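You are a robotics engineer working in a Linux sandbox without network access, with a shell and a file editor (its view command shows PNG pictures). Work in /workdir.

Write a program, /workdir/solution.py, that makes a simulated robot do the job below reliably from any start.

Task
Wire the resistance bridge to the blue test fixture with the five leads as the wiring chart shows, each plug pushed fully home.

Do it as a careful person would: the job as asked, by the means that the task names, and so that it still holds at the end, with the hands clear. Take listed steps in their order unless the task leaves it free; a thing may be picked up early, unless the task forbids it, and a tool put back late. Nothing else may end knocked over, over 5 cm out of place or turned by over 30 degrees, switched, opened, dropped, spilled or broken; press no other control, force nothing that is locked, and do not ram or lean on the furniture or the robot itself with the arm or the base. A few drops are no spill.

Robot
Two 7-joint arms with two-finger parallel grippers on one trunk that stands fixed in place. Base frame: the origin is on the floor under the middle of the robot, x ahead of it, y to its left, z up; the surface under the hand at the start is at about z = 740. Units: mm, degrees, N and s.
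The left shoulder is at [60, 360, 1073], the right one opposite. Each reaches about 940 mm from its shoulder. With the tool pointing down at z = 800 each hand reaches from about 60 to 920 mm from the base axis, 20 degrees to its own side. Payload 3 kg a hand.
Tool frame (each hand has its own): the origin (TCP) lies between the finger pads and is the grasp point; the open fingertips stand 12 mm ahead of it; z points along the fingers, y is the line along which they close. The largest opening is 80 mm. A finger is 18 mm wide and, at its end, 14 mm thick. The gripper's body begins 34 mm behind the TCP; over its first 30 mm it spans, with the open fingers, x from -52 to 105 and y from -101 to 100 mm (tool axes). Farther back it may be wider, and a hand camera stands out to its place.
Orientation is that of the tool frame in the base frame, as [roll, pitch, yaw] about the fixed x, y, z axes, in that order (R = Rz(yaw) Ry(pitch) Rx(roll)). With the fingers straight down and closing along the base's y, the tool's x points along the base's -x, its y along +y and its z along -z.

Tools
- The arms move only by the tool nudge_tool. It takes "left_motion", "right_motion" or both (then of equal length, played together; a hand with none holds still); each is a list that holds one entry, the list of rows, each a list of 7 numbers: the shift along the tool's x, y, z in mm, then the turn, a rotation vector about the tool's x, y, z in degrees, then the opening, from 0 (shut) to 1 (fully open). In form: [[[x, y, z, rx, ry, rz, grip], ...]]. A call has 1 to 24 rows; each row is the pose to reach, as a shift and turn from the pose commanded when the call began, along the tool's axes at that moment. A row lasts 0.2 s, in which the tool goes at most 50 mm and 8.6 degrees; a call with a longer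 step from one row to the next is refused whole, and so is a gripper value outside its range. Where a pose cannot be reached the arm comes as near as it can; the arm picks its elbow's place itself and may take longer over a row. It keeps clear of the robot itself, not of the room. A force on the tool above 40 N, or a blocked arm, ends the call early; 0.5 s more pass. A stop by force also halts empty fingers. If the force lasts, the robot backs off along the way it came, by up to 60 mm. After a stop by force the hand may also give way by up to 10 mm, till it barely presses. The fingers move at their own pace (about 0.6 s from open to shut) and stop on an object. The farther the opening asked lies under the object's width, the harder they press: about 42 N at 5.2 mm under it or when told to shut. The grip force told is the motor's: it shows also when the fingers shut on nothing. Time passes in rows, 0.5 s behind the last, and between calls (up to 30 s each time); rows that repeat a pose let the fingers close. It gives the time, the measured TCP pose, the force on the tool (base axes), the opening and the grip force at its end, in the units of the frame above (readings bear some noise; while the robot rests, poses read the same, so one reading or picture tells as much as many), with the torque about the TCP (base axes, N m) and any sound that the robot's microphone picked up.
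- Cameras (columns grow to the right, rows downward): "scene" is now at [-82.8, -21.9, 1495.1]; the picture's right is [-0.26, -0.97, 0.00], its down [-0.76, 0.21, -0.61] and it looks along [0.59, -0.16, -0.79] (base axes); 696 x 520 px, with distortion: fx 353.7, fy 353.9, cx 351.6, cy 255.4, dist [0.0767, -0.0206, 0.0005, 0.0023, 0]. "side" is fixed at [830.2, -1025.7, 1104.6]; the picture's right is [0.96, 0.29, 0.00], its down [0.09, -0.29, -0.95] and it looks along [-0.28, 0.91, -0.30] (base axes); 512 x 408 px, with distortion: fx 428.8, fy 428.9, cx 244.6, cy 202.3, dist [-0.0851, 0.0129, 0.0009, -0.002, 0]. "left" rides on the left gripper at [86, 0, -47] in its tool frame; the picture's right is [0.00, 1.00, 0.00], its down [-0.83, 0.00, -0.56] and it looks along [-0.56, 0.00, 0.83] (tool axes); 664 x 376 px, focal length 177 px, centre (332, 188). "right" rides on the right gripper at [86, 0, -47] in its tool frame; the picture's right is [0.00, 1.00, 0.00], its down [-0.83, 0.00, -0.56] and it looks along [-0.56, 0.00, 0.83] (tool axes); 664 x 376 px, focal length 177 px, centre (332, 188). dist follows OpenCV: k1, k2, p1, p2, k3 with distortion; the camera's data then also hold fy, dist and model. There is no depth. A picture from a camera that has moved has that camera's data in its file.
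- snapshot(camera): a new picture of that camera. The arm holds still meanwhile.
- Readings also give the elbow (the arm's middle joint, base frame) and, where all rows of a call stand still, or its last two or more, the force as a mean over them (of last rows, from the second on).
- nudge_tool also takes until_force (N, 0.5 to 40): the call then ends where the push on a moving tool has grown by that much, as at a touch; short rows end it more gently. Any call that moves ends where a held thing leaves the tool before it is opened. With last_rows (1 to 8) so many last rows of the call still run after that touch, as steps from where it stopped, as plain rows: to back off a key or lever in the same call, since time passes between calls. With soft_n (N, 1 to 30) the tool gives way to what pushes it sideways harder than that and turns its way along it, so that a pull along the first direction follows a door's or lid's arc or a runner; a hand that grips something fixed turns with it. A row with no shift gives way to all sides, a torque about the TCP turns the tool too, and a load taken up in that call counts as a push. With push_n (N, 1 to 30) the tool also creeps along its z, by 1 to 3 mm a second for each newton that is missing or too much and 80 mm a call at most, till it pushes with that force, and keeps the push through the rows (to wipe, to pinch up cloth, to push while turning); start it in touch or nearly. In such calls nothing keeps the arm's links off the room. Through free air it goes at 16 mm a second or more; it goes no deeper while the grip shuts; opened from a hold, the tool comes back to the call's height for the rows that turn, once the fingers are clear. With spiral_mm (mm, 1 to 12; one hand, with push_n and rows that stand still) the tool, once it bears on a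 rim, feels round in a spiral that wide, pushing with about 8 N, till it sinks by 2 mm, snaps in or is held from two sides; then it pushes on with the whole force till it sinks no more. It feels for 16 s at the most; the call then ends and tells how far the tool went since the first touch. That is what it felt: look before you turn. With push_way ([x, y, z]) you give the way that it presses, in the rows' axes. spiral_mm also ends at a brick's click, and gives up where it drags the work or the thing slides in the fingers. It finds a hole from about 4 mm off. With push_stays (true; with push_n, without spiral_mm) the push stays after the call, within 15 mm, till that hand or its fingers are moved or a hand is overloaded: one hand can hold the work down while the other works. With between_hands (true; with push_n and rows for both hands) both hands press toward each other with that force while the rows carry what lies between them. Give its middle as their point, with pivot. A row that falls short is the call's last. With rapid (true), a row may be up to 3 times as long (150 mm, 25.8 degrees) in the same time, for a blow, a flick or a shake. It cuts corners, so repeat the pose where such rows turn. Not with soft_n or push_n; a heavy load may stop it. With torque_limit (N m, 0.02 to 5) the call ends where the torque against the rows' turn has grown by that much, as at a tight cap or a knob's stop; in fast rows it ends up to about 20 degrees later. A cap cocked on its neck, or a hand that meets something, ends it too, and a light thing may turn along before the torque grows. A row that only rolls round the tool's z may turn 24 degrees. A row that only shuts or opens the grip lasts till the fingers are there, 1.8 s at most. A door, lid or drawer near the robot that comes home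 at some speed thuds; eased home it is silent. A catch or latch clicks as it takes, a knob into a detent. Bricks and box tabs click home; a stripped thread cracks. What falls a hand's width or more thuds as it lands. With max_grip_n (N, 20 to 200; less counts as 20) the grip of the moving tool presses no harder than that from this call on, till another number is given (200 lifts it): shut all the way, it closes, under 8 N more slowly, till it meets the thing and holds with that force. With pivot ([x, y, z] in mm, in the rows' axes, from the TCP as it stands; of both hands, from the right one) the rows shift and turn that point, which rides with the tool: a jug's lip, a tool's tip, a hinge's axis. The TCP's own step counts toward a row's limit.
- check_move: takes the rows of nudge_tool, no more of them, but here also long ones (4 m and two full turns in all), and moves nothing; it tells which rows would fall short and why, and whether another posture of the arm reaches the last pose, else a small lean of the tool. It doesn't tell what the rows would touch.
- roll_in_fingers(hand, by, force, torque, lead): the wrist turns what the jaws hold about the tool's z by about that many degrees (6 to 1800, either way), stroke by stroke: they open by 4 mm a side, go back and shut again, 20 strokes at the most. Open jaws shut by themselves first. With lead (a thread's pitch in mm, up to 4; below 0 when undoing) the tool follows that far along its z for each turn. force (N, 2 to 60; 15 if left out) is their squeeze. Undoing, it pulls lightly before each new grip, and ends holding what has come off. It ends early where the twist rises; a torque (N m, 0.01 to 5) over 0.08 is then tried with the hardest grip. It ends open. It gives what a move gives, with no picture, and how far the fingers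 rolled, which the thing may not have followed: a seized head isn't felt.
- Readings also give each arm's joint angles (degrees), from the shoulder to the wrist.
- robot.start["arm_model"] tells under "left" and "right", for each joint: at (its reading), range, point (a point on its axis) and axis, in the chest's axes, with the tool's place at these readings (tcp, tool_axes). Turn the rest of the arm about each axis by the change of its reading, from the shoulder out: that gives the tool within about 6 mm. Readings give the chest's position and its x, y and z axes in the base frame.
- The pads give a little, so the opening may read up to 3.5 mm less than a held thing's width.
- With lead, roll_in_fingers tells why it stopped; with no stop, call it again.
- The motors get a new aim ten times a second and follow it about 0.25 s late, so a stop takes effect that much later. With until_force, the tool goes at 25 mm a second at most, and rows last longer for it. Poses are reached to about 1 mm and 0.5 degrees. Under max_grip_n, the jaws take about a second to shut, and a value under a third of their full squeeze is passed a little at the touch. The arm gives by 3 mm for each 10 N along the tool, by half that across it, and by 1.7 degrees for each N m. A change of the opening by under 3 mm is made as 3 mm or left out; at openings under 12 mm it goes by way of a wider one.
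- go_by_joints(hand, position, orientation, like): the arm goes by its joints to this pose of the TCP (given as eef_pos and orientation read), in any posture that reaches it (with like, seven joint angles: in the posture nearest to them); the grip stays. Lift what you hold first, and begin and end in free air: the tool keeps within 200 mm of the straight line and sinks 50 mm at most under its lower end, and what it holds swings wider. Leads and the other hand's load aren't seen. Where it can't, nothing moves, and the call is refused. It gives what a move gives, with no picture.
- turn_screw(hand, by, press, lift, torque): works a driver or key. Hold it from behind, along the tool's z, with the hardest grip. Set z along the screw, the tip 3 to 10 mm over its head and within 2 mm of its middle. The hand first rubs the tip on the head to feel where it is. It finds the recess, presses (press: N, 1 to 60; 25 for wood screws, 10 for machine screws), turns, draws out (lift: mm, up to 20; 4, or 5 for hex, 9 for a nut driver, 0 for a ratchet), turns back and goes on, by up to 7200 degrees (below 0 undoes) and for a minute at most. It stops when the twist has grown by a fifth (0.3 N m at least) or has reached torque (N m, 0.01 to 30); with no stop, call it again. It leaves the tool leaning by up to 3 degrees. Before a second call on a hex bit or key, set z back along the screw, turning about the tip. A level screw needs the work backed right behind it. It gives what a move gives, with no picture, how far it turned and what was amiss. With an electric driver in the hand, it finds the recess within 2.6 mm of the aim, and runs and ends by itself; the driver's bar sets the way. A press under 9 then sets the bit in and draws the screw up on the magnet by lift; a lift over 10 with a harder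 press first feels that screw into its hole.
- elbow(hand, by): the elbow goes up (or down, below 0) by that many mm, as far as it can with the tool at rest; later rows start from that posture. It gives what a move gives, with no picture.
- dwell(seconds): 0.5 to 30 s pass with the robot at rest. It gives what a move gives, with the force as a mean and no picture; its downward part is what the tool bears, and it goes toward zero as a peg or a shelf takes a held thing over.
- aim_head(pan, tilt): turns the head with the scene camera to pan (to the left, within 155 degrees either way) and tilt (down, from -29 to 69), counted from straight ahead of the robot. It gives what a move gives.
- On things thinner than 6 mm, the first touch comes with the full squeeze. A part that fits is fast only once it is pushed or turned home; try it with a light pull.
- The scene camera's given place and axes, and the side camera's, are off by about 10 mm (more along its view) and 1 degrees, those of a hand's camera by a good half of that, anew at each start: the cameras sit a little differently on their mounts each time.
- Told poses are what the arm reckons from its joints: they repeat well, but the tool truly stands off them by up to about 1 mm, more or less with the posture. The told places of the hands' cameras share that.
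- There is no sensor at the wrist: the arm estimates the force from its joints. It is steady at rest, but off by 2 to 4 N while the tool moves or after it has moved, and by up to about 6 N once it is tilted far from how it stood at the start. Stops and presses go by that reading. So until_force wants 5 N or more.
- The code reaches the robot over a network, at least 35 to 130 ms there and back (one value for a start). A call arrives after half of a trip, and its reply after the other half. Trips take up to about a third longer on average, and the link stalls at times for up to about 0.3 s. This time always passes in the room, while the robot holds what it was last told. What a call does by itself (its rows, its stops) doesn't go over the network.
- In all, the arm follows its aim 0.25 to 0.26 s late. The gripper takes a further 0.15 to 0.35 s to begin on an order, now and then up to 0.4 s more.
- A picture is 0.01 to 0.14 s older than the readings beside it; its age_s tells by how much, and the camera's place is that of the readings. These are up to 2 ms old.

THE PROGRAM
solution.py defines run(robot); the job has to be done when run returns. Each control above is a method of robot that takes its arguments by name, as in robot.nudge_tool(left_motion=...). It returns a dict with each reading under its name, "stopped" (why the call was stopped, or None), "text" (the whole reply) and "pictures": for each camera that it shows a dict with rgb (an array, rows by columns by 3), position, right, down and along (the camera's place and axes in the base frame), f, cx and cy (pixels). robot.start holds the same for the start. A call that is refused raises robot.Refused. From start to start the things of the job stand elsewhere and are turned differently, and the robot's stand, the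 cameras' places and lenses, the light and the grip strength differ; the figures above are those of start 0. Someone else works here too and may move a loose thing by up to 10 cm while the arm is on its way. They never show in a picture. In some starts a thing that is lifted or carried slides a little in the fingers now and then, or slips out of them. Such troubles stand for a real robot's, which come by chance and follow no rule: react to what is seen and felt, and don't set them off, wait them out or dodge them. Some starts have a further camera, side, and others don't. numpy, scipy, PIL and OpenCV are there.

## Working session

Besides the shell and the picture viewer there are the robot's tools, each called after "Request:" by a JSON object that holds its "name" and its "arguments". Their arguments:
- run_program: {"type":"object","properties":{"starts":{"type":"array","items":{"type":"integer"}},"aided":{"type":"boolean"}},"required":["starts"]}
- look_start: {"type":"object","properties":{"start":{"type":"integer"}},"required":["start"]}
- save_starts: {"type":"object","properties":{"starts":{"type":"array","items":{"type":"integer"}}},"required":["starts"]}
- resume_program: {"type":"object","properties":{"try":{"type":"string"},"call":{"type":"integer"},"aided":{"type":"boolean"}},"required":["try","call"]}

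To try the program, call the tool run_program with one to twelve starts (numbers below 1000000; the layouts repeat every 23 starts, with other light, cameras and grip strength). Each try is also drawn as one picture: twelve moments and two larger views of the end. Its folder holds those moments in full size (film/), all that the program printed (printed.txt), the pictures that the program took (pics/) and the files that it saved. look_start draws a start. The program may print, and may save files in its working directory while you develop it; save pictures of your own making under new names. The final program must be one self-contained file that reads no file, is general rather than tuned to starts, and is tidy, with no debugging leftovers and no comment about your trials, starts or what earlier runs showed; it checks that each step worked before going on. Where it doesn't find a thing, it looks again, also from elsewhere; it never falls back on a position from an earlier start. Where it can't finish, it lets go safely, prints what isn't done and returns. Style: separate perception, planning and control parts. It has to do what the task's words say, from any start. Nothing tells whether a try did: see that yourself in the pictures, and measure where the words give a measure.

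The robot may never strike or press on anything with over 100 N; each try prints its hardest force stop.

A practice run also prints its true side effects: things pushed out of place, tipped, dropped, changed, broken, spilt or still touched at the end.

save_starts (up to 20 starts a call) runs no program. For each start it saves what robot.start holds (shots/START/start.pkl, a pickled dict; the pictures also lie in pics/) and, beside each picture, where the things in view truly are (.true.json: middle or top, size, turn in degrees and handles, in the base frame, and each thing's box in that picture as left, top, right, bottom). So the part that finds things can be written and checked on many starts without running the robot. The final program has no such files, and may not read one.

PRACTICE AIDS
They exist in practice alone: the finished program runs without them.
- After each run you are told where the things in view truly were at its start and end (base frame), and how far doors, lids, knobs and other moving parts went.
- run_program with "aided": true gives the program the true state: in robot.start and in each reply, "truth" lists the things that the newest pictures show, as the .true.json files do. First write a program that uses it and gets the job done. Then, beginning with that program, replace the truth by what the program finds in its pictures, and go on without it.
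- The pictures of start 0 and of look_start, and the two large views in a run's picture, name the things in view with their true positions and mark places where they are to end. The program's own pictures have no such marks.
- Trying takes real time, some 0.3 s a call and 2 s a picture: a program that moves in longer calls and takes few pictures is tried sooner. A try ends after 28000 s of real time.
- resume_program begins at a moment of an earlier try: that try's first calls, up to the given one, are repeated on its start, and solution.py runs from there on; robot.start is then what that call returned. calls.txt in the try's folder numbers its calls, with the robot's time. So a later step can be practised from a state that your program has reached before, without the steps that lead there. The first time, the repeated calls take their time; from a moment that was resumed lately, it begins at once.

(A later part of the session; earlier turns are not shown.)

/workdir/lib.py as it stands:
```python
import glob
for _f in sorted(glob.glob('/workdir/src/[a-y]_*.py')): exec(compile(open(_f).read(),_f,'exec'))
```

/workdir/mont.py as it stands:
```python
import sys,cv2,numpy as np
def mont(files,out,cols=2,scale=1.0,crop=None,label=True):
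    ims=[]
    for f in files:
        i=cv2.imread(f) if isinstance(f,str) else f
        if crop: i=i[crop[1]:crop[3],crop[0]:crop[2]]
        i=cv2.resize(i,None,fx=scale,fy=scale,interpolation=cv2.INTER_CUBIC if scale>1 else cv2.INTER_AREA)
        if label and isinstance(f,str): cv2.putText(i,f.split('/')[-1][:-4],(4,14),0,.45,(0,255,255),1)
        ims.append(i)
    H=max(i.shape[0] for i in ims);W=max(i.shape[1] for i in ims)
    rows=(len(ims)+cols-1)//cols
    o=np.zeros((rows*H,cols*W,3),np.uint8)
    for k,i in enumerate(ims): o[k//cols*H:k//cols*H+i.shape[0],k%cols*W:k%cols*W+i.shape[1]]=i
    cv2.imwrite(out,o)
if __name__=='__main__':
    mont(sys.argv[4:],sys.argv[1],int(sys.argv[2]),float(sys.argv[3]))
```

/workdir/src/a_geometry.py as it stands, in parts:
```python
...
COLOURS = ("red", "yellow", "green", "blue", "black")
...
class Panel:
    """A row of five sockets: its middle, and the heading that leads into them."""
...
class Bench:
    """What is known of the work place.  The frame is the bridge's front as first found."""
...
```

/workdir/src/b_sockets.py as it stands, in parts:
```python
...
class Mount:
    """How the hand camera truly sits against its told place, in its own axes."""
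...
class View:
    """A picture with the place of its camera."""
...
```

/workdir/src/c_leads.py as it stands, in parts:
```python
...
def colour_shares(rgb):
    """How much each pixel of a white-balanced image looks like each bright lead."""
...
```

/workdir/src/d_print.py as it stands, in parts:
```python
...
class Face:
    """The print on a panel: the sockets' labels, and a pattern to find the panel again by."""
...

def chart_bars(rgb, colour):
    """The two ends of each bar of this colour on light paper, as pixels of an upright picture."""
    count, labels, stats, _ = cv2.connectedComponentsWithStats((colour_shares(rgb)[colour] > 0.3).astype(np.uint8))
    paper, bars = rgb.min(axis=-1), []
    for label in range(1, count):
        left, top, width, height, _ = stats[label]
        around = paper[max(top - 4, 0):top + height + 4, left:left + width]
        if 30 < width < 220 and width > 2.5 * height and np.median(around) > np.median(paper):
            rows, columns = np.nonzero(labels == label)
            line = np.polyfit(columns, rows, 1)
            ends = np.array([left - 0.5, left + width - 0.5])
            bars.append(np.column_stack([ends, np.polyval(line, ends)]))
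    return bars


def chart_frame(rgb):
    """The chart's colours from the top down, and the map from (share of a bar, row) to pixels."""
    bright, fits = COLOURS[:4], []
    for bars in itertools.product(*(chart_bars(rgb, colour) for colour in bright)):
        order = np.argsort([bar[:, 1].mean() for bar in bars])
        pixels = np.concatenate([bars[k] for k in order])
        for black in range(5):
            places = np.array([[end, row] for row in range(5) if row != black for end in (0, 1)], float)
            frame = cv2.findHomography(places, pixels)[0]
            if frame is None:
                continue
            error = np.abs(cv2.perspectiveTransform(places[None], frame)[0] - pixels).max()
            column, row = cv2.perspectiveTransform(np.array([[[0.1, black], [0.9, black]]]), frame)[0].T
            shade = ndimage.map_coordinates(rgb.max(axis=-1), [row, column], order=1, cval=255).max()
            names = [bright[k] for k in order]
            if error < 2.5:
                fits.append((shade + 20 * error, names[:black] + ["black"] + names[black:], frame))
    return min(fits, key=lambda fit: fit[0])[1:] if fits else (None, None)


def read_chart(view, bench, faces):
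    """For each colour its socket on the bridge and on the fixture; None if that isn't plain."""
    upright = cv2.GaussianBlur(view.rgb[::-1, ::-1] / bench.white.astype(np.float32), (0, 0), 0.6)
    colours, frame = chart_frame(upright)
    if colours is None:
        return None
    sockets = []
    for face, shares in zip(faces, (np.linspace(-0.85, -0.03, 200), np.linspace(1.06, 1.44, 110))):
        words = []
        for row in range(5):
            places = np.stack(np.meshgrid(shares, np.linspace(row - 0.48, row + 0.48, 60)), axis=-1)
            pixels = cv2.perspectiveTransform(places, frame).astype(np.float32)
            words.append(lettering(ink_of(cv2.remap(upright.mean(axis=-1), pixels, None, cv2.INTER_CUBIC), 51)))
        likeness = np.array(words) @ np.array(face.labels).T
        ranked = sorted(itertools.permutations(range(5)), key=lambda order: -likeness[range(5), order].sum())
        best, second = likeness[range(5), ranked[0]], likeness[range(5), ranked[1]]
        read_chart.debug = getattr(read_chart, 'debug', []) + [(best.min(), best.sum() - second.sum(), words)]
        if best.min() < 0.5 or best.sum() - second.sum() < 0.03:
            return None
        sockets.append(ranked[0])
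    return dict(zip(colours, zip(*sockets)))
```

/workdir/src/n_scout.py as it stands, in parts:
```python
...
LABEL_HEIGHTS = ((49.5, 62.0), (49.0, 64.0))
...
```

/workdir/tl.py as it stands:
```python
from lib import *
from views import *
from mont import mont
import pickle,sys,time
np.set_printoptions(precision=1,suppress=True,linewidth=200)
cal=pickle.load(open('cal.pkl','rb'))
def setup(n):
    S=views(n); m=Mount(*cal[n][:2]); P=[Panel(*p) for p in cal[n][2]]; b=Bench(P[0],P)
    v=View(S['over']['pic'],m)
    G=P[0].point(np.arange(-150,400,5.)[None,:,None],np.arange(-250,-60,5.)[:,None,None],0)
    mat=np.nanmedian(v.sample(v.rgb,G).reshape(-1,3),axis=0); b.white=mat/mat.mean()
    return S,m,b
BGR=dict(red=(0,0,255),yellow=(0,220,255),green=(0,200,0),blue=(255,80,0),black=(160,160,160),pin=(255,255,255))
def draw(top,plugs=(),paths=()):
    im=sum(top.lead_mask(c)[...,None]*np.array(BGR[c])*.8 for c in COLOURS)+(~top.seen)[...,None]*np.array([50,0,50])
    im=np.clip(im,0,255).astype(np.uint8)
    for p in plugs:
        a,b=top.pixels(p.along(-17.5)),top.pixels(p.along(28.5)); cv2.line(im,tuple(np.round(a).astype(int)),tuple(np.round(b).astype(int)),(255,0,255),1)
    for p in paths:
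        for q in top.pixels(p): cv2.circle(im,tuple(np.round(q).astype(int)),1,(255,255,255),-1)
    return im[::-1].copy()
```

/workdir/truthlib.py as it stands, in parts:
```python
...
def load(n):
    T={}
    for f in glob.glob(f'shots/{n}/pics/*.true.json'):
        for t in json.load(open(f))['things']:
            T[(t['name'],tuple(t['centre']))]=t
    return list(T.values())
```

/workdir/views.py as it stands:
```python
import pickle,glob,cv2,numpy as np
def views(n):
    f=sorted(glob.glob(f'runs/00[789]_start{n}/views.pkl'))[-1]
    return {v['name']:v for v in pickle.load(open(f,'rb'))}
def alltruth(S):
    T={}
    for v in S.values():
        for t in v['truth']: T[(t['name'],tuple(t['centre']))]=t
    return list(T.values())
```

Request:
{"name": "run_program", "arguments": {"starts": [23,24,25,26,28,29,32,36,37,40,43,45], "aided": true}}

```text
start 23: the program ran to its end; ended at 42 s after 38 calls; force stops 0; side effects: none; picture: runs/011_start23/film.png
truly, at the start (base frame, mm): blue test lead middle [515.0, -334.0, 742.0]; blue banana plug middle [340.0, -147.0, 746.0], turned 43.0 degrees; blue banana plug middle [690.0, -522.0, 746.0], turned 43.0 degrees; red test lead middle [503.0, -242.0, 742.0]; red banana plug middle [311.0, -71.0, 746.0], turned 48.0 degrees; red banana plug middle [694.0, -412.0, 746.0], turned 48.0 degrees; black test lead middle [607.0, -281.0, 744.0]; black banana plug middle [436.0, -99.0, 746.0], turned 32.0 degrees; black banana plug middle [799.0, -446.0, 746.0], turned 41.0 degrees; yellow test lead middle [542.0, -223.0, 743.0]; yellow banana plug middle [347.0, -57.0, 746.0], turned 50.0 degrees; yellow banana plug middle [746.0, -373.0, 747.0], turned 67.0 degrees; green test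 lead middle [642.0, -186.0, 742.0]; green banana plug middle [471.0, 5.0, 746.0], turned 42.0 degrees; green banana plug middle [813.0, -377.0, 746.0], turned 42.0 degrees; resistance bridge middle [608.0, 11.0, 792.0], turned -45.0 degrees
truly, at the end (base frame, mm): blue test lead middle [515.0, -334.0, 742.0]; blue banana plug middle [340.0, -147.0, 746.0], turned 43.0 degrees; blue banana plug middle [690.0, -522.0, 746.0], turned 43.0 degrees; red test lead middle [503.0, -242.0, 742.0]; red banana plug middle [311.0, -71.0, 746.0], turned 48.0 degrees; red banana plug middle [694.0, -412.0, 746.0], turned 48.0 degrees; black test lead middle [607.0, -281.0, 744.0]; black banana plug middle [436.0, -99.0, 746.0], turned 32.0 degrees; black banana plug middle [799.0, -446.0, 746.0], turned 41.0 degrees; yellow test lead middle [542.0, -223.0, 743.0]; yellow banana plug middle [347.0, -57.0, 746.0], turned 50.0 degrees; yellow banana plug middle [746.0, -373.0, 747.0], turned 67.0 degrees; green test lead middle [642.0, -186.0, 742.0]; green banana plug middle [471.0, 5.0, 746.0], turned 42.0 degrees; green banana plug middle [813.0, -377.0, 746.0], turned 42.0 degrees; test fixture middle [796.0, -171.0, 785.0], turned -51.0 degrees

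start 24: the program ran to its end; ended at 39 s after 38 calls; force stops 0; side effects: none; picture: runs/011_start24/film.png
truly, at the start (base frame, mm): blue test lead middle [568.0, -229.0, 742.0]; blue banana plug middle [402.0, -34.0, 746.0], turned 41.0 degrees; blue banana plug middle [735.0, -424.0, 746.0], turned 41.0 degrees; red test lead middle [606.0, -206.0, 742.0]; red banana plug middle [435.0, -15.0, 746.0], turned 42.0 degrees; red banana plug middle [777.0, -397.0, 746.0], turned 42.0 degrees; black test lead middle [632.0, -170.0, 742.0]; black banana plug middle [451.0, 12.0, 746.0], turned 45.0 degrees; black banana plug middle [812.0, -352.0, 746.0], turned 45.0 degrees; yellow test lead middle [624.0, -107.0, 742.0]; yellow banana plug middle [437.0, 69.0, 746.0], turned 47.0 degrees; yellow banana plug middle [811.0, -283.0, 746.0], turned 47.0 degrees; green test lead middle [702.0, -132.0, 742.0]; green banana plug middle [510.0, 38.0, 746.0], turned 49.0 degrees; green banana plug middle [894.0, -302.0, 746.0], turned 49.0 degrees; resistance bridge middle [679.0, 82.0, 792.0], turned -45.0 degrees
truly, at the end (base frame, mm): blue test lead middle [568.0, -229.0, 742.0]; blue banana plug middle [402.0, -34.0, 746.0], turned 41.0 degrees; blue banana plug middle [735.0, -424.0, 746.0], turned 41.0 degrees; red test lead middle [606.0, -206.0, 742.0]; red banana plug middle [435.0, -15.0, 746.0], turned 42.0 degrees; red banana plug middle [777.0, -397.0, 746.0], turned 42.0 degrees; black test lead middle [632.0, -170.0, 742.0]; black banana plug middle [451.0, 12.0, 746.0], turned 45.0 degrees; black banana plug middle [812.0, -352.0, 746.0], turned 45.0 degrees; yellow test lead middle [624.0, -107.0, 742.0]; yellow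 banana plug middle [437.0, 69.0, 746.0], turned 47.0 degrees; yellow banana plug middle [811.0, -283.0, 746.0], turned 47.0 degrees; green test lead middle [702.0, -132.0, 742.0]; green banana plug middle [510.0, 38.0, 746.0], turned 49.0 degrees; green banana plug middle [894.0, -302.0, 746.0], turned 49.0 degrees; test fixture middle [857.0, -100.0, 785.0], turned -48.0 degrees

start 25: the program ran to its end; ended at 42 s after 38 calls; force stops 0; side effects: none; picture: runs/011_start25/film.png
truly, at the start (base frame, mm): blue test lead middle [531.0, -196.0, 742.0]; blue banana plug middle [345.0, -20.0, 746.0], turned 47.0 degrees; blue banana plug middle [718.0, -372.0, 746.0], turned 47.0 degrees; red test lead middle [547.0, -133.0, 742.0]; red banana plug middle [368.0, 51.0, 746.0], turned 44.0 degrees; red banana plug middle [726.0, -317.0, 746.0], turned 44.0 degrees; black test lead middle [586.0, -121.0, 742.0]; black banana plug middle [405.0, 60.0, 746.0], turned 45.0 degrees; black banana plug middle [768.0, -302.0, 746.0], turned 45.0 degrees; yellow test lead middle [613.0, -84.0, 742.0]; yellow banana plug middle [433.0, 99.0, 746.0], turned 45.0 degrees; yellow banana plug middle [793.0, -267.0, 746.0], turned 45.0 degrees; green test lead middle [677.0, -67.0, 742.0]; green banana plug middle [493.0, 111.0, 746.0], turned 46.0 degrees; green banana plug middle [862.0, -245.0, 746.0], turned 46.0 degrees; resistance bridge middle [643.0, 117.0, 792.0], turned -45.0 degrees
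truly, at the end (base frame, mm): blue test lead middle [531.0, -196.0, 742.0]; blue banana plug middle [345.0, -20.0, 746.0], turned 47.0 degrees; blue banana plug middle [718.0, -372.0, 746.0], turned 47.0 degrees; red test lead middle [547.0, -133.0, 742.0]; red banana plug middle [368.0, 51.0, 746.0], turned 44.0 degrees; red banana plug middle [726.0, -317.0, 746.0], turned 44.0 degrees; black test lead middle [586.0, -121.0, 742.0]; black banana plug middle [405.0, 60.0, 746.0], turned 45.0 degrees; black banana plug middle [768.0, -302.0, 746.0], turned 45.0 degrees; yellow test lead middle [613.0, -84.0, 742.0]; yellow banana plug middle [433.0, 99.0, 746.0], turned 45.0 degrees; yellow banana plug middle [793.0, -267.0, 746.0], turned 45.0 degrees; green test lead middle [677.0, -67.0, 742.0]; green banana plug middle [493.0, 111.0, 746.0], turned 46.0 degrees; green banana plug middle [862.0, -245.0, 746.0], turned 46.0 degrees; test fixture middle [839.0, -44.0, 785.0], turned -42.0 degrees

start 26: the program ran to its end; ended at 39 s after 38 calls; force stops 0; side effects: none; picture: runs/011_start26/film.png
truly, at the start (base frame, mm): blue test lead middle [563.0, -154.0, 742.0]; blue banana plug middle [371.0, 15.0, 746.0], turned 49.0 degrees; blue banana plug middle [756.0, -323.0, 746.0], turned 49.0 degrees; red test lead middle [659.0, -172.0, 742.0]; red banana plug middle [464.0, -5.0, 746.0], turned 49.0 degrees; red banana plug middle [853.0, -340.0, 746.0], turned 49.0 degrees; black test lead middle [750.0, -74.0, 742.0]; black banana plug middle [567.0, 106.0, 746.0], turned 45.0 degrees; black banana plug middle [933.0, -254.0, 746.0], turned 45.0 degrees; yellow test lead middle [618.0, -43.0, 742.0]; yellow banana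 plug middle [430.0, 132.0, 746.0], turned 47.0 degrees; yellow banana plug middle [805.0, -218.0, 746.0], turned 47.0 degrees; green test lead middle [660.0, -14.0, 742.0]; green banana plug middle [486.0, 174.0, 746.0], turned 43.0 degrees; green banana plug middle [834.0, -203.0, 746.0], turned 43.0 degrees; resistance bridge middle [679.0, 153.0, 792.0], turned -45.0 degrees
truly, at the end (base frame, mm): blue test lead middle [563.0, -154.0, 742.0]; blue banana plug middle [371.0, 15.0, 746.0], turned 49.0 degrees; blue banana plug middle [756.0, -323.0, 746.0], turned 49.0 degrees; red test lead middle [659.0, -172.0, 742.0]; red banana plug middle [464.0, -5.0, 746.0], turned 49.0 degrees; red banana plug middle [853.0, -340.0, 746.0], turned 49.0 degrees; black test lead middle [750.0, -74.0, 742.0]; black banana plug middle [567.0, 106.0, 746.0], turned 45.0 degrees; black banana plug middle [933.0, -254.0, 746.0], turned 45.0 degrees; yellow test lead middle [618.0, -43.0, 742.0]; yellow banana plug middle [430.0, 132.0, 746.0], turned 47.0 degrees; yellow banana plug middle [805.0, -218.0, 746.0], turned 47.0 degrees; green test lead middle [660.0, -14.0, 742.0]; green banana plug middle [486.0, 174.0, 746.0], turned 43.0 degrees; green banana plug middle [834.0, -203.0, 746.0], turned 43.0 degrees; test fixture middle [836.0, -45.0, 785.0], turned -48.0 degrees

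start 28: the program ran to its end; ended at 41 s after 38 calls; force stops 0; side effects: none; picture: runs/011_start28/film.png
truly, at the start (base frame, mm): blue test lead middle [585.0, -184.0, 742.0]; blue banana plug middle [397.0, -9.0, 746.0], turned 47.0 degrees; blue banana plug middle [773.0, -358.0, 746.0], turned 47.0 degrees; red test lead middle [631.0, -157.0, 742.0]; red banana plug middle [442.0, 16.0, 746.0], turned 47.0 degrees; red banana plug middle [820.0, -330.0, 746.0], turned 47.0 degrees; black test lead middle [584.0, -72.0, 742.0]; black banana plug middle [400.0, 107.0, 746.0], turned 46.0 degrees; black banana plug middle [767.0, -251.0, 746.0], turned 46.0 degrees; yellow test lead middle [619.0, -27.0, 743.0]; yellow banana plug middle [428.0, 143.0, 746.0], turned 47.0 degrees; yellow banana plug middle [831.0, -166.0, 747.0], turned 70.0 degrees; green test lead middle [697.0, -71.0, 742.0]; green banana plug middle [538.0, 130.0, 746.0], turned 38.0 degrees; green banana plug middle [857.0, -272.0, 746.0], turned 42.0 degrees; resistance bridge middle [679.0, 153.0, 792.0], turned -45.0 degrees
truly, at the end (base frame, mm): blue test lead middle [585.0, -184.0, 742.0]; blue banana plug middle [397.0, -9.0, 746.0], turned 47.0 degrees; blue banana plug middle [773.0, -358.0, 746.0], turned 47.0 degrees; red test lead middle [631.0, -157.0, 742.0]; red banana plug middle [442.0, 16.0, 746.0], turned 47.0 degrees; red banana plug middle [820.0, -330.0, 746.0], turned 47.0 degrees; black test lead middle [584.0, -72.0, 742.0]; black banana plug middle [400.0, 107.0, 746.0], turned 46.0 degrees; black banana plug middle [767.0, -251.0, 746.0], turned 46.0 degrees; yellow test lead middle [619.0, -27.0, 743.0]; yellow banana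 plug middle [428.0, 143.0, 746.0], turned 47.0 degrees; yellow banana plug middle [831.0, -166.0, 747.0], turned 70.0 degrees; green test lead middle [697.0, -71.0, 742.0]; green banana plug middle [538.0, 130.0, 746.0], turned 38.0 degrees; green banana plug middle [857.0, -272.0, 746.0], turned 42.0 degrees; test fixture middle [848.0, -34.0, 785.0], turned -54.0 degrees

start 29: the program ran to its end; ended at 42 s after 38 calls; force stops 0; side effects: none; picture: runs/011_start29/film.png
truly, at the start (base frame, mm): blue test lead middle [492.0, -82.0, 742.0]; blue banana plug middle [296.0, 84.0, 746.0], turned 50.0 degrees; blue banana plug middle [687.0, -248.0, 746.0], turned 50.0 degrees; red test lead middle [524.0, -42.0, 742.0]; red banana plug middle [343.0, 140.0, 746.0], turned 45.0 degrees; red banana plug middle [705.0, -223.0, 746.0], turned 45.0 degrees; black test lead middle [619.0, -52.0, 743.0]; black banana plug middle [421.0, 111.0, 746.0], turned 51.0 degrees; black banana plug middle [820.0, -211.0, 746.0], turned 50.0 degrees; yellow test lead middle [571.0, 14.0, 742.0]; yellow banana plug middle [396.0, 193.0, 746.0], turned 59.0 degrees; yellow banana plug middle [713.0, -198.0, 746.0], turned 39.0 degrees; green test lead middle [594.0, 54.0, 742.0]; green banana plug middle [421.0, 243.0, 746.0], turned 43.0 degrees; green banana plug middle [768.0, -135.0, 746.0], turned 43.0 degrees; resistance bridge middle [608.0, 223.0, 792.0], turned -45.0 degrees
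truly, at the end (base frame, mm): blue test lead middle [492.0, -82.0, 742.0]; blue banana plug middle [296.0, 84.0, 746.0], turned 50.0 degrees; blue banana plug middle [687.0, -248.0, 746.0], turned 50.0 degrees; red test lead middle [524.0, -42.0, 742.0]; red banana plug middle [343.0, 140.0, 746.0], turned 45.0 degrees; red banana plug middle [705.0, -223.0, 746.0], turned 45.0 degrees; black test lead middle [619.0, -52.0, 743.0]; black banana plug middle [421.0, 111.0, 746.0], turned 51.0 degrees; black banana plug middle [820.0, -211.0, 746.0], turned 50.0 degrees; yellow test lead middle [571.0, 14.0, 742.0]; yellow banana plug middle [396.0, 193.0, 746.0], turned 59.0 degrees; yellow banana plug middle [713.0, -198.0, 746.0], turned 39.0 degrees; green test lead middle [594.0, 54.0, 742.0]; green banana plug middle [421.0, 243.0, 746.0], turned 43.0 degrees; green banana plug middle [768.0, -135.0, 746.0], turned 43.0 degrees; test fixture middle [778.0, 44.0, 785.0], turned -45.0 degrees

start 32: the program ran to its end; ended at 41 s after 38 calls; force stops 0; side effects: none; picture: runs/011_start32/film.png
truly, at the start (base frame, mm): blue test lead middle [565.0, -228.0, 742.0]; blue banana plug middle [380.0, -50.0, 746.0], turned 46.0 degrees; blue banana plug middle [750.0, -406.0, 746.0], turned 46.0 degrees; red test lead middle [570.0, -166.0, 742.0]; red banana plug middle [394.0, 21.0, 746.0], turned 43.0 degrees; red banana plug middle [746.0, -352.0, 746.0], turned 43.0 degrees; black test lead middle [712.0, -186.0, 742.0]; black banana plug middle [599.0, 42.0, 746.0], turned 28.0 degrees; black banana plug middle [846.0, -402.0, 746.0], turned 30.0 degrees; yellow test lead middle [609.0, -125.0, 743.0]; yellow banana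 plug middle [424.0, 52.0, 746.0], turned 47.0 degrees; yellow banana plug middle [798.0, -298.0, 747.0], turned 51.0 degrees; green test lead middle [657.0, -86.0, 743.0]; green banana plug middle [481.0, 98.0, 747.0], turned 41.0 degrees; green banana plug middle [825.0, -278.0, 747.0], turned 34.0 degrees; resistance bridge middle [679.0, 82.0, 792.0], turned -45.0 degrees
truly, at the end (base frame, mm): blue test lead middle [565.0, -228.0, 742.0]; blue banana plug middle [380.0, -50.0, 746.0], turned 46.0 degrees; blue banana plug middle [750.0, -406.0, 746.0], turned 46.0 degrees; red test lead middle [570.0, -166.0, 742.0]; red banana plug middle [394.0, 21.0, 746.0], turned 43.0 degrees; red banana plug middle [746.0, -352.0, 746.0], turned 43.0 degrees; black test lead middle [712.0, -186.0, 742.0]; black banana plug middle [599.0, 42.0, 746.0], turned 28.0 degrees; black banana plug middle [846.0, -402.0, 746.0], turned 30.0 degrees; yellow test lead middle [609.0, -125.0, 743.0]; yellow banana plug middle [424.0, 52.0, 746.0], turned 47.0 degrees; yellow banana plug middle [798.0, -298.0, 747.0], turned 51.0 degrees; green test lead middle [657.0, -86.0, 743.0]; green banana plug middle [481.0, 98.0, 747.0], turned 41.0 degrees; green banana plug middle [825.0, -278.0, 747.0], turned 34.0 degrees; test fixture middle [844.0, -111.0, 785.0], turned -53.0 degrees

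start 36: the program ran to its end; ended at 45 s after 38 calls; force stops 0; side effects: none; picture: runs/011_start36/film.png
truly, at the start (base frame, mm): blue test lead middle [485.0, -138.0, 742.0]; blue banana plug middle [309.0, 49.0, 746.0], turned 43.0 degrees; blue banana plug middle [661.0, -324.0, 746.0], turned 43.0 degrees; red test lead middle [518.0, -111.0, 742.0]; red banana plug middle [340.0, 74.0, 746.0], turned 44.0 degrees; red banana plug middle [696.0, -295.0, 746.0], turned 44.0 degrees; black test lead middle [554.0, -93.0, 742.0]; black banana plug middle [377.0, 93.0, 746.0], turned 44.0 degrees; black banana plug middle [732.0, -278.0, 746.0], turned 44.0 degrees; yellow test lead middle [578.0, -59.0, 742.0]; yellow banana plug middle [396.0, 123.0, 746.0], turned 45.0 degrees; yellow banana plug middle [759.0, -240.0, 746.0], turned 45.0 degrees; green test lead middle [671.0, -21.0, 742.0]; green banana plug middle [472.0, 141.0, 746.0], turned 51.0 degrees; green banana plug middle [869.0, -184.0, 746.0], turned 51.0 degrees; resistance bridge middle [608.0, 153.0, 792.0], turned -45.0 degrees
truly, at the end (base frame, mm): blue test lead middle [485.0, -138.0, 742.0]; blue banana plug middle [309.0, 49.0, 746.0], turned 43.0 degrees; blue banana plug middle [661.0, -324.0, 746.0], turned 43.0 degrees; red test lead middle [518.0, -111.0, 742.0]; red banana plug middle [340.0, 74.0, 746.0], turned 44.0 degrees; red banana plug middle [696.0, -295.0, 746.0], turned 44.0 degrees; black test lead middle [554.0, -93.0, 742.0]; black banana plug middle [377.0, 93.0, 746.0], turned 44.0 degrees; black banana plug middle [732.0, -278.0, 746.0], turned 44.0 degrees; yellow test lead middle [578.0, -59.0, 742.0]; yellow banana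 plug middle [396.0, 123.0, 746.0], turned 45.0 degrees; yellow banana plug middle [759.0, -240.0, 746.0], turned 45.0 degrees; green test lead middle [671.0, -21.0, 742.0]; green banana plug middle [472.0, 141.0, 746.0], turned 51.0 degrees; green banana plug middle [869.0, -184.0, 746.0], turned 51.0 degrees; test fixture middle [786.0, -40.0, 785.0], turned -48.0 degrees

start 37: the program ran to its end; ended at 46 s after 38 calls; force stops 0; side effects: none; picture: runs/011_start37/film.png
truly, at the start (base frame, mm): blue test lead middle [633.0, -318.0, 743.0]; blue banana plug middle [415.0, -194.0, 746.0], turned 75.0 degrees; blue banana plug middle [826.0, -487.0, 746.0], turned 47.0 degrees; red test lead middle [559.0, -273.0, 742.0]; red banana plug middle [395.0, -76.0, 746.0], turned 42.0 degrees; red banana plug middle [724.0, -470.0, 746.0], turned 40.0 degrees; black test lead middle [658.0, -274.0, 742.0]; black banana plug middle [472.0, -97.0, 746.0], turned 46.0 degrees; black banana plug middle [843.0, -451.0, 746.0], turned 46.0 degrees; yellow test lead middle [616.0, -187.0, 742.0]; yellow banana plug middle [441.0, 1.0, 746.0], turned 43.0 degrees; yellow banana plug middle [791.0, -375.0, 746.0], turned 43.0 degrees; green test lead middle [660.0, -148.0, 742.0]; green banana plug middle [470.0, 24.0, 746.0], turned 48.0 degrees; green banana plug middle [850.0, -321.0, 746.0], turned 48.0 degrees; resistance bridge middle [679.0, 11.0, 792.0], turned -45.0 degrees
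truly, at the end (base frame, mm): blue test lead middle [633.0, -318.0, 743.0]; blue banana plug middle [415.0, -194.0, 746.0], turned 75.0 degrees; blue banana plug middle [826.0, -487.0, 746.0], turned 47.0 degrees; red test lead middle [559.0, -273.0, 742.0]; red banana plug middle [395.0, -76.0, 746.0], turned 42.0 degrees; red banana plug middle [724.0, -470.0, 746.0], turned 40.0 degrees; black test lead middle [658.0, -274.0, 742.0]; black banana plug middle [472.0, -97.0, 746.0], turned 46.0 degrees; black banana plug middle [843.0, -451.0, 746.0], turned 46.0 degrees; yellow test lead middle [616.0, -187.0, 742.0]; yellow banana plug middle [441.0, 1.0, 746.0], turned 43.0 degrees; yellow banana plug middle [791.0, -375.0, 746.0], turned 43.0 degrees; green test lead middle [660.0, -148.0, 742.0]; green banana plug middle [470.0, 24.0, 746.0], turned 48.0 degrees; green banana plug middle [850.0, -321.0, 746.0], turned 48.0 degrees; test fixture middle [869.0, -179.0, 785.0], turned -50.0 degrees

start 40: the program ran to its end; ended at 40 s after 38 calls; force stops 0; side effects: none; picture: runs/011_start40/film.png
truly, at the start (base frame, mm): blue test lead middle [590.0, -299.0, 744.0]; blue banana plug middle [402.0, -142.0, 746.0], turned 29.0 degrees; blue banana plug middle [799.0, -436.0, 746.0], turned 43.0 degrees; red test lead middle [556.0, -251.0, 742.0]; red banana plug middle [379.0, -65.0, 746.0], turned 41.0 degrees; red banana plug middle [726.0, -442.0, 746.0], turned 43.0 degrees; black test lead middle [563.0, -191.0, 742.0]; black banana plug middle [381.0, -9.0, 746.0], turned 45.0 degrees; black banana plug middle [745.0, -371.0, 746.0], turned 46.0 degrees; yellow test lead middle [582.0, -147.0, 742.0]; yellow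 banana plug middle [391.0, 25.0, 746.0], turned 48.0 degrees; yellow banana plug middle [772.0, -318.0, 746.0], turned 48.0 degrees; green test lead middle [662.0, -71.0, 742.0]; green banana plug middle [509.0, 135.0, 747.0], turned 37.0 degrees; green banana plug middle [814.0, -277.0, 746.0], turned 37.0 degrees; resistance bridge middle [643.0, 47.0, 792.0], turned -45.0 degrees
truly, at the end (base frame, mm): blue test lead middle [590.0, -299.0, 744.0]; blue banana plug middle [402.0, -142.0, 746.0], turned 29.0 degrees; blue banana plug middle [799.0, -436.0, 746.0], turned 43.0 degrees; red test lead middle [556.0, -251.0, 742.0]; red banana plug middle [379.0, -65.0, 746.0], turned 41.0 degrees; red banana plug middle [726.0, -442.0, 746.0], turned 43.0 degrees; black test lead middle [563.0, -191.0, 742.0]; black banana plug middle [381.0, -9.0, 746.0], turned 45.0 degrees; black banana plug middle [745.0, -371.0, 746.0], turned 46.0 degrees; yellow test lead middle [582.0, -147.0, 742.0]; yellow banana plug middle [391.0, 25.0, 746.0], turned 48.0 degrees; yellow banana plug middle [772.0, -318.0, 746.0], turned 48.0 degrees; green test lead middle [662.0, -71.0, 742.0]; green banana plug middle [509.0, 135.0, 747.0], turned 37.0 degrees; green banana plug middle [814.0, -277.0, 746.0], turned 37.0 degrees; test fixture middle [837.0, -131.0, 785.0], turned -46.0 degrees

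start 43: the program ran to its end; ended at 42 s after 38 calls; force stops 0; side effects: none; picture: runs/011_start43/film.png
truly, at the start (base frame, mm): blue test lead middle [479.0, -191.0, 742.0]; blue banana plug middle [297.0, -11.0, 746.0], turned 45.0 degrees; blue banana plug middle [662.0, -371.0, 746.0], turned 45.0 degrees; red test lead middle [528.0, -194.0, 742.0]; red banana plug middle [347.0, -13.0, 746.0], turned 45.0 degrees; red banana plug middle [709.0, -376.0, 746.0], turned 45.0 degrees; black test lead middle [532.0, -151.0, 742.0]; black banana plug middle [348.0, 27.0, 746.0], turned 46.0 degrees; black banana plug middle [715.0, -330.0, 746.0], turned 46.0 degrees; yellow test lead middle [669.0, -137.0, 743.0]; yellow banana plug middle [452.0, 0.0, 747.0], turned 61.0 degrees; yellow banana plug middle [882.0, -280.0, 746.0], turned 56.0 degrees; green test lead middle [570.0, -87.0, 742.0]; green banana plug middle [383.0, 88.0, 746.0], turned 47.0 degrees; green banana plug middle [757.0, -262.0, 746.0], turned 47.0 degrees; resistance bridge middle [608.0, 82.0, 792.0], turned -45.0 degrees
truly, at the end (base frame, mm): blue test lead middle [479.0, -191.0, 742.0]; blue banana plug middle [297.0, -11.0, 746.0], turned 45.0 degrees; blue banana plug middle [662.0, -371.0, 746.0], turned 45.0 degrees; red test lead middle [528.0, -194.0, 742.0]; red banana plug middle [347.0, -13.0, 746.0], turned 45.0 degrees; red banana plug middle [709.0, -376.0, 746.0], turned 45.0 degrees; black test lead middle [532.0, -151.0, 742.0]; black banana plug middle [348.0, 27.0, 746.0], turned 46.0 degrees; black banana plug middle [715.0, -330.0, 746.0], turned 46.0 degrees; yellow test lead middle [669.0, -137.0, 743.0]; yellow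 banana plug middle [452.0, 0.0, 747.0], turned 61.0 degrees; yellow banana plug middle [882.0, -280.0, 746.0], turned 56.0 degrees; green test lead middle [570.0, -87.0, 742.0]; green banana plug middle [383.0, 88.0, 746.0], turned 47.0 degrees; green banana plug middle [757.0, -262.0, 746.0], turned 47.0 degrees; test fixture middle [792.0, -99.0, 785.0], turned -40.0 degrees

start 45: the program ran to its end; ended at 42 s after 38 calls; force stops 0; side effects: none; picture: runs/011_start45/film.png
truly, at the start (base frame, mm): blue test lead middle [578.0, -153.0, 742.0]; blue banana plug middle [394.0, 25.0, 746.0], turned 46.0 degrees; blue banana plug middle [763.0, -332.0, 746.0], turned 46.0 degrees; red test lead middle [599.0, -130.0, 742.0]; red banana plug middle [413.0, 47.0, 746.0], turned 46.0 degrees; red banana plug middle [785.0, -306.0, 746.0], turned 46.0 degrees; black test lead middle [660.0, -139.0, 742.0]; black banana plug middle [476.0, 40.0, 746.0], turned 46.0 degrees; black banana plug middle [843.0, -319.0, 746.0], turned 46.0 degrees; yellow test lead middle [667.0, -86.0, 742.0]; yellow banana plug middle [489.0, 99.0, 746.0], turned 44.0 degrees; yellow banana plug middle [845.0, -271.0, 746.0], turned 44.0 degrees; green test lead middle [761.0, -93.0, 742.0]; green banana plug middle [585.0, 93.0, 746.0], turned 43.0 degrees; green banana plug middle [937.0, -280.0, 746.0], turned 43.0 degrees; resistance bridge middle [714.0, 117.0, 792.0], turned -45.0 degrees
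truly, at the end (base frame, mm): blue test lead middle [578.0, -153.0, 742.0]; blue banana plug middle [394.0, 25.0, 746.0], turned 46.0 degrees; blue banana plug middle [763.0, -332.0, 746.0], turned 46.0 degrees; red test lead middle [599.0, -130.0, 742.0]; red banana plug middle [413.0, 47.0, 746.0], turned 46.0 degrees; red banana plug middle [785.0, -306.0, 746.0], turned 46.0 degrees; black test lead middle [660.0, -139.0, 742.0]; black banana plug middle [476.0, 40.0, 746.0], turned 46.0 degrees; black banana plug middle [843.0, -319.0, 746.0], turned 46.0 degrees; yellow test lead middle [667.0, -86.0, 742.0]; yellow banana plug middle [489.0, 99.0, 746.0], turned 44.0 degrees; yellow banana plug middle [845.0, -271.0, 746.0], turned 44.0 degrees; green test lead middle [761.0, -93.0, 742.0]; green banana plug middle [585.0, 93.0, 746.0], turned 43.0 degrees; green banana plug middle [937.0, -280.0, 746.0], turned 43.0 degrees; test fixture middle [862.0, -77.0, 785.0], turned -45.0 degrees
```

```bash
cd /workdir && cat runs/011_start45/log.txt | cut -c1-330; cat >> tl.py <<'EOF'
import glob
def pics(run):
    out=[]
    with open(run+'/pics.pkl','rb') as f:
        while True:
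            try: p=pickle.load(f)
            except EOFError: return out
            p['pic']['rgb']=cv2.imdecode(p['pic']['rgb'],cv2.IMREAD_UNCHANGED); out.append(p)
def setup2(run):
    t,s,P,w,k=pickle.load(open(run+'/cal.pkl','rb'))[:5]; m=Mount(t,s); P=[Panel(*p) for p in P]; b=Bench(P[0],P,w)
    R=pics(run); V=[View(p['pic'],m,p['opening']) for p in R]
    return R,V,b,k
def upright(v): return cv2.cvtColor(v.rgb[::-1,::-1].astype(np.uint8),cv2.COLOR_RGB2BGR)
EOF
cat > t16.py <<'EOF'
from tl import *
ims=[]
for run in sorted(glob.glob('runs/011_*')):
  R,V,b,k=setup2(run); t0=time.time()
  F=[Face(*a) for a in zip(V[k-2:k],b.panels,LABEL_HEIGHTS)]
  for j in (0,1):
    read_chart.debug=[]
    r=read_chart(V[k+j],b,F)
    print(run[-2:],k,r and ' '.join(f'{k[:3]}{a}{c}' for k,(a,c) in r.items()),[(round(float(a),2),round(float(c),2)) for a,c,_ in read_chart.debug],end=' | ')
    if j==0:
      W=[f.labels for f in F]+[d[2] for d in read_chart.debug]
      ims.append(cv2.cvtColor(np.clip(128-np.hstack([np.vstack([w.reshape(20,48) for w in ws]) for ws in W])*1600,0,255).astype(np.uint8),cv2.COLOR_GRAY2BGR))
      ims.append(upright(V[k])[110:240,240:432])
  print()
mont(ims,'v/a.png',6,1.3)
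EOF
python3 t16.py
```

```text
True [ 179.4  650.1 1099.7]
mount [-0.3 -0.7 -0.3] [6.4 0.  9.6] [(array([657.9,  65.9, 779.8]), np.float64(45.43293514151782)), (array([ 807.7, -128.3,  779.8]), np.float64(45.273343686171685))] 7 19.4
[129.3  56.6 392.7]
[129.2 -21.6 342.3]
[ 388.7 -109.   123.3] 135.68280707303052 -9.90001478024812 None
[ 199.2 -110.1  124.1] 135.13576058362383 -10.300061408251908 None
[   7.9 -110.3  123.9] 135.48263516513288 -10.000014923462277 None
[-181.  -111.   125.1] 135.58280707303055 -9.90001478024812 None
[-171.6  -39.7  123.6] 135.45106330287445 -9.800131732975888 None
[322.9 -31.4 124.3] 135.46492651670917 -10.100060266199415 None
400 135 10 right hand would fall short: row 1, 2, 3, 4, 5 (row 1: the arm is stretched; short by 19.0 mm and 5.0 degrees; no clear posture reaches the last pose from here)
400 135 25 right hand would fall short: row 1, 2, 3, 4, 5 (row 1: the arm is stretched; short by 19.0 mm and 8.0 degrees; no clear posture reaches the last pose from here)
400 135 40 right hand would fall short: row 1, 2, 3, 4, 5 (row 1: the arm is stretched; short by 20.0 mm and 12.0 degrees; no clear posture reaches the last pose from here)
450 135 10 right hand would fall short: row 1, 2, 3, 4, 5 (row 1: the arm is stretched; short by 31.0 mm and 5.0 degrees; no clear posture reaches the last pose from here)
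450 135 25 right hand would fall short: row 1, 2, 3, 4, 5 (row 1: the arm is stretched; short by 32.0 mm and 8.0 degrees; no clear posture reaches the last pose from here)
450 -45 26 right hand would fall short: row 1, 2, 3, 4, 5 (row 1: the arm is stretched; short by 32.0 mm and 44.0 degrees; no clear posture reaches the last pose from here)
480 -45 26 right hand would fall short: row 1, 2, 3, 4, 5 (row 1: the arm is stretched; short by 40.0 mm and 44.0 degrees; no clear posture reaches the last pose from here)
['stopped', 'text', 'right hand would fall short', 'truth', 'pictures']
41.3
23 7 None [(0.28, 0.02)] | 23 7 None [] | 
24 7 None [] | 24 7 None [] | 
25 7 None [(0.26, 0.05)] | 25 7 None [(0.25, 0.03)] | 
26 7 None [] | 26 7 None [] | 
28 7 None [(0.29, 0.01)] | 28 7 None [] | 
29 7 None [(0.37, 0.01)] | 29 7 None [] | 
32 7 None [(0.32, 0.03)] | 32 7 None [] | 
36 7 None [(0.36, 0.01)] | 36 7 None [] | 
37 7 None [] | 37 7 None [] | 
40 7 None [] | 40 7 None [] | 
43 7 None [] | 43 7 None [] | 
45 7 None [(0.25, 0.0)] | 45 7 None [] | 
```

View /workdir/v/a.png

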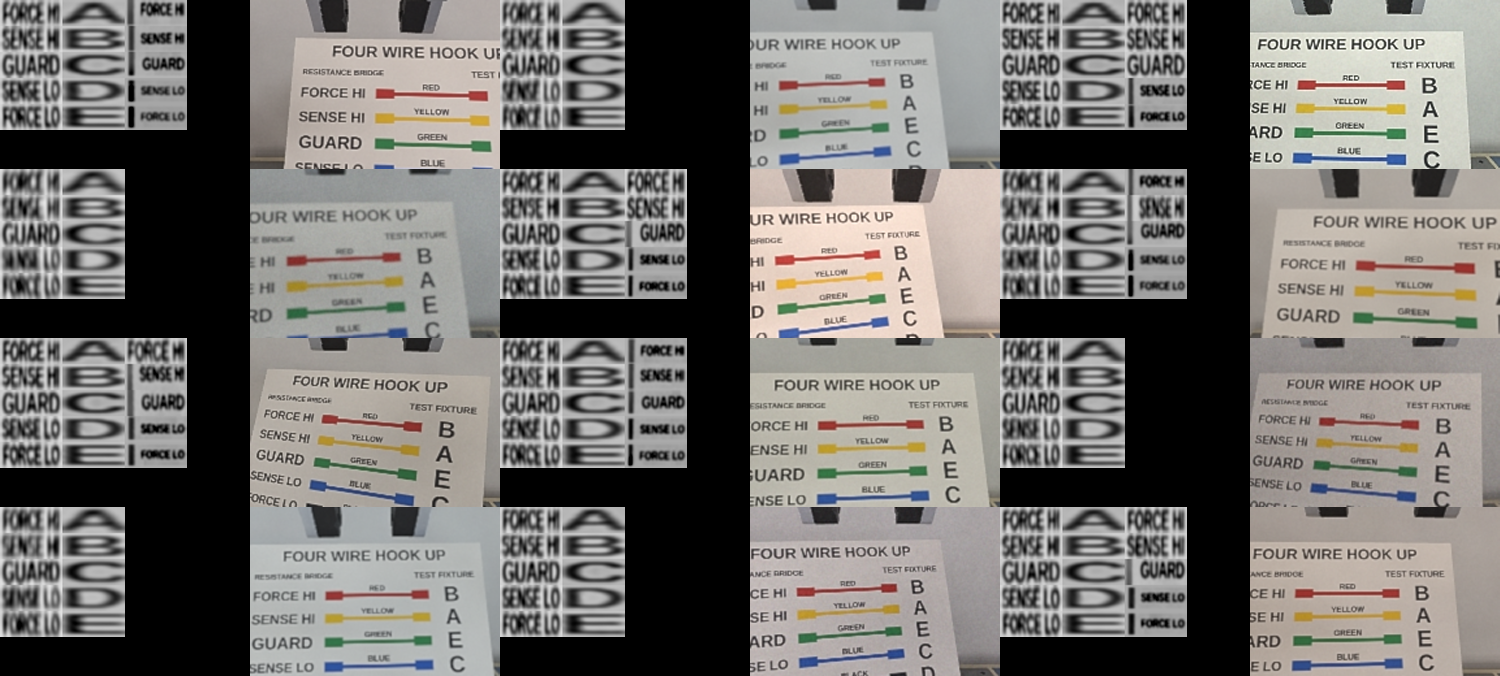

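```bash
cd /workdir && cat > t17.py <<'EOF'
from tl import *
for run in sorted(glob.glob('runs/011_*'))[1:4]:
  R,V,b,k=setup2(run)
  up=cv2.GaussianBlur(V[k].rgb[::-1,::-1]/b.white.astype(np.float32),(0,0),.6)
  print(run,np.median(up.min(-1)),up[200,332],[(c,[x.ravel() for x in chart_bars(up,c)]) for c in COLOURS[:4]])
print({tuple(pickle.load(open(f'shots/{n}/start.pkl','rb'))['chest position']) for n in range(23)})
EOF
python3 t17.py; for r in runs/011_*; do sed -n '10,16p' $r/log.txt | cut -c1-32 | tr '\n' '|'; echo; done | head -4
```

```text
runs/011_start24 160.91013 [184.2 183.2 183.9] [('red', [array([262.5, 175.3, 343.5, 172.7])]), ('yellow', []), ('green', [array([262.5, 212.8, 346.5, 207.4])]), ('blue', [array([262.5, 232.5, 323.5, 227.7])])]
runs/011_start25 174.80783 [210.1 204.1 202.3] [('red', [array([276.5, 175. , 358.5, 175. ])]), ('yellow', [array([275.5, 192.9, 359.5, 193.6])]), ('green', [array([273.5, 211.5, 359.5, 212.6])]), ('blue', [array([272.5, 230.9, 359.5, 232.4])])]
runs/011_start26 138.50494 [168.9 163.2 154.2] [('red', [array([267.5, 180.4, 355.5, 177.2])]), ('yellow', []), ('green', [array([267.5, 221. , 358.5, 215.3])]), ('blue', [])]
{(0.0, 0.2, 1073.1), (-0.0, -0.0, 1073.0), (0.1, 0.1, 1073.1), (-0.0, 0.0, 1073.1), (0.0, 0.1, 1072.8), (0.1, -0.2, 1073.1), (-0.0, 0.2, 1072.9), (-0.2, 0.1, 1073.1), (0.0, 0.1, 1073.0), (-0.1, 0.0, 1073.1), (0.3, 0.0, 1073.2), (0.0, 0.1, 1073.1), (0.1, 0.0, 1072.9), (0.0, -0.1, 1072.9), (0.0, -0.2, 1073.0), (-0.2, 0.1, 1072.9), (-0.1, -0.1, 1073.1)}
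[378.  -27.1 124.8] 135.51719292|400 135 10 every row is in reach|400 135 25 right hand would fall|400 135 40 right hand would fall|450 135 10 right hand would fall|450 135 25 right hand would fall|450 -45 26 right hand would fall|
[378.8 -27.  122.9] 135.05157918|400 135 10 right hand would fall|400 135 25 right hand would fall|400 135 40 right hand would fall|450 135 10 right hand would fall|450 135 25 right hand would fall|450 -45 26 right hand would fall|
[379.3 -31.7 124.1] 134.81719292|400 135 10 right hand would fall|400 135 25 right hand would fall|400 135 40 right hand would fall|450 135 10 right hand would fall|450 135 25 right hand would fall|450 -45 26 every row is in reach|
[373.8 -30.3 123.1] 135.25261048|400 135 10 right hand would fall|400 135 25 right hand would fall|400 135 40 right hand would fall|450 135 10 right hand would fall|450 135 25 right hand would fall|450 -45 26 right hand would fall|
```

```bash
cd /workdir && python3 - <<'EOF'
s=open('src/d_print.py').read()
a=s.index('def chart_bars'); b=s.index('def chart_frame')
s=s[:a]+'''def chart_bars(rgb, colour):
    """The ends of each possible bar of this colour on light paper; its thin middle may not show."""
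    labels, _ = ndimage.label(colour_shares(rgb)[colour] > 0.2)
    paper, pieces, bars = rgb.min(axis=-1), [], []
    for label, (rows, columns) in enumerate(ndimage.find_objects(labels), 1):
        around = paper[max(rows.start - 6, 0):rows.stop + 6, max(columns.start - 6, 0):columns.stop + 6]
        if (labels[rows, columns] == label).sum() > 30 and np.median(around) > 0.75 * np.percentile(paper, 80):
            pieces.append(np.argwhere(labels == label))
    for pair in itertools.combinations_with_replacement(pieces, 2):
        rows, columns = np.concatenate(pair).T
        if max(45, 2.5 * np.ptp(rows)) < np.ptp(columns) < 150:
            ends = np.array([columns.min() - 0.5, columns.max() + 0.5])
            bars.append(np.column_stack([ends, np.polyval(np.polyfit(columns, rows, 1), ends)]))
    return bars[:5]


'''+s[b:]
s=s.replace("np.linspace(-0.85, -0.03, 200)","np.linspace(-0.76, -0.04, 180)")
open('src/d_print.py','w').write(s)
EOF
python3 t16.py;  sed -n '15,16p' runs/011_start23/log.txt | cut -c1-200
```

```text
23 7 red01 yel10 gre24 blu32 bla43 [(0.93, 0.31), (0.96, 0.39)] | 23 7 red01 yel10 gre24 blu32 bla43 [(0.92, 0.28), (0.96, 0.4)] | 
24 7 red01 yel10 gre24 blu32 bla43 [(0.94, 0.32), (0.96, 0.41)] | 24 7 red01 yel10 gre24 blu32 bla43 [(0.93, 0.31), (0.92, 0.44)] | 
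25 7 red01 yel10 gre24 blu32 bla43 [(0.93, 0.36), (0.98, 0.41)] | 25 7 red01 yel10 gre24 blu32 bla43 [(0.92, 0.34), (0.97, 0.4)] | 
26 7 red01 yel10 gre24 blu32 bla43 [(0.92, 0.28), (0.96, 0.27)] | 26 7 red01 yel10 gre24 blu32 bla43 [(0.94, 0.26), (0.95, 0.26)] | 
28 7 red01 yel10 gre24 blu32 bla43 [(0.93, 0.33), (0.98, 0.37)] | 28 7 red01 yel10 gre24 blu32 bla43 [(0.92, 0.32), (0.95, 0.43)] | 
29 7 red01 yel10 gre24 blu32 bla43 [(0.91, 0.3), (0.99, 0.36)] | 29 7 red01 yel10 gre24 blu32 bla43 [(0.92, 0.3), (0.97, 0.37)] | 
32 7 red01 yel10 gre24 blu32 bla43 [(0.93, 0.34), (0.99, 0.39)] | 32 7 red01 yel10 gre24 blu32 bla43 [(0.88, 0.27), (0.97, 0.4)] | 
36 7 red01 yel10 gre24 blu32 bla43 [(0.93, 0.33), (0.98, 0.41)] | 36 7 red01 yel10 gre24 blu32 bla43 [(0.92, 0.28), (0.96, 0.45)] | 
37 7 red01 yel10 gre24 blu32 bla43 [(0.92, 0.31), (0.98, 0.32)] | 37 7 red01 yel10 gre24 blu32 bla43 [(0.91, 0.25), (0.96, 0.31)] | 
40 7 red01 yel10 gre24 blu32 bla43 [(0.92, 0.29), (0.97, 0.41)] | 40 7 red01 yel10 gre24 blu32 bla43 [(0.93, 0.26), (0.95, 0.37)] | 
43 7 red01 yel10 gre24 blu32 bla43 [(0.94, 0.38), (0.97, 0.36)] | 43 7 red01 yel10 gre24 blu32 bla43 [(0.93, 0.33), (0.95, 0.35)] | 
45 7 red01 yel10 gre24 blu32 bla43 [(0.94, 0.33), (0.96, 0.37)] | 45 7 red01 yel10 gre24 blu32 bla43 [(0.9, 0.33), (0.95, 0.42)] | 
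450 135 25 right hand would fall short: row 3, 4, 5 (row 3: the arm is stretched; short by 4.0 mm and 2.0 degrees; no clear posture reaches the last pose from here; it does with the tool turned by [-1
450 -45 26 right hand would fall short: row 4, 5 (row 4: joint 7 at its end (1 is at the shoulder); short by 4.0 mm and 72.0 degrees; another posture of the arm reaches the last pose)
```

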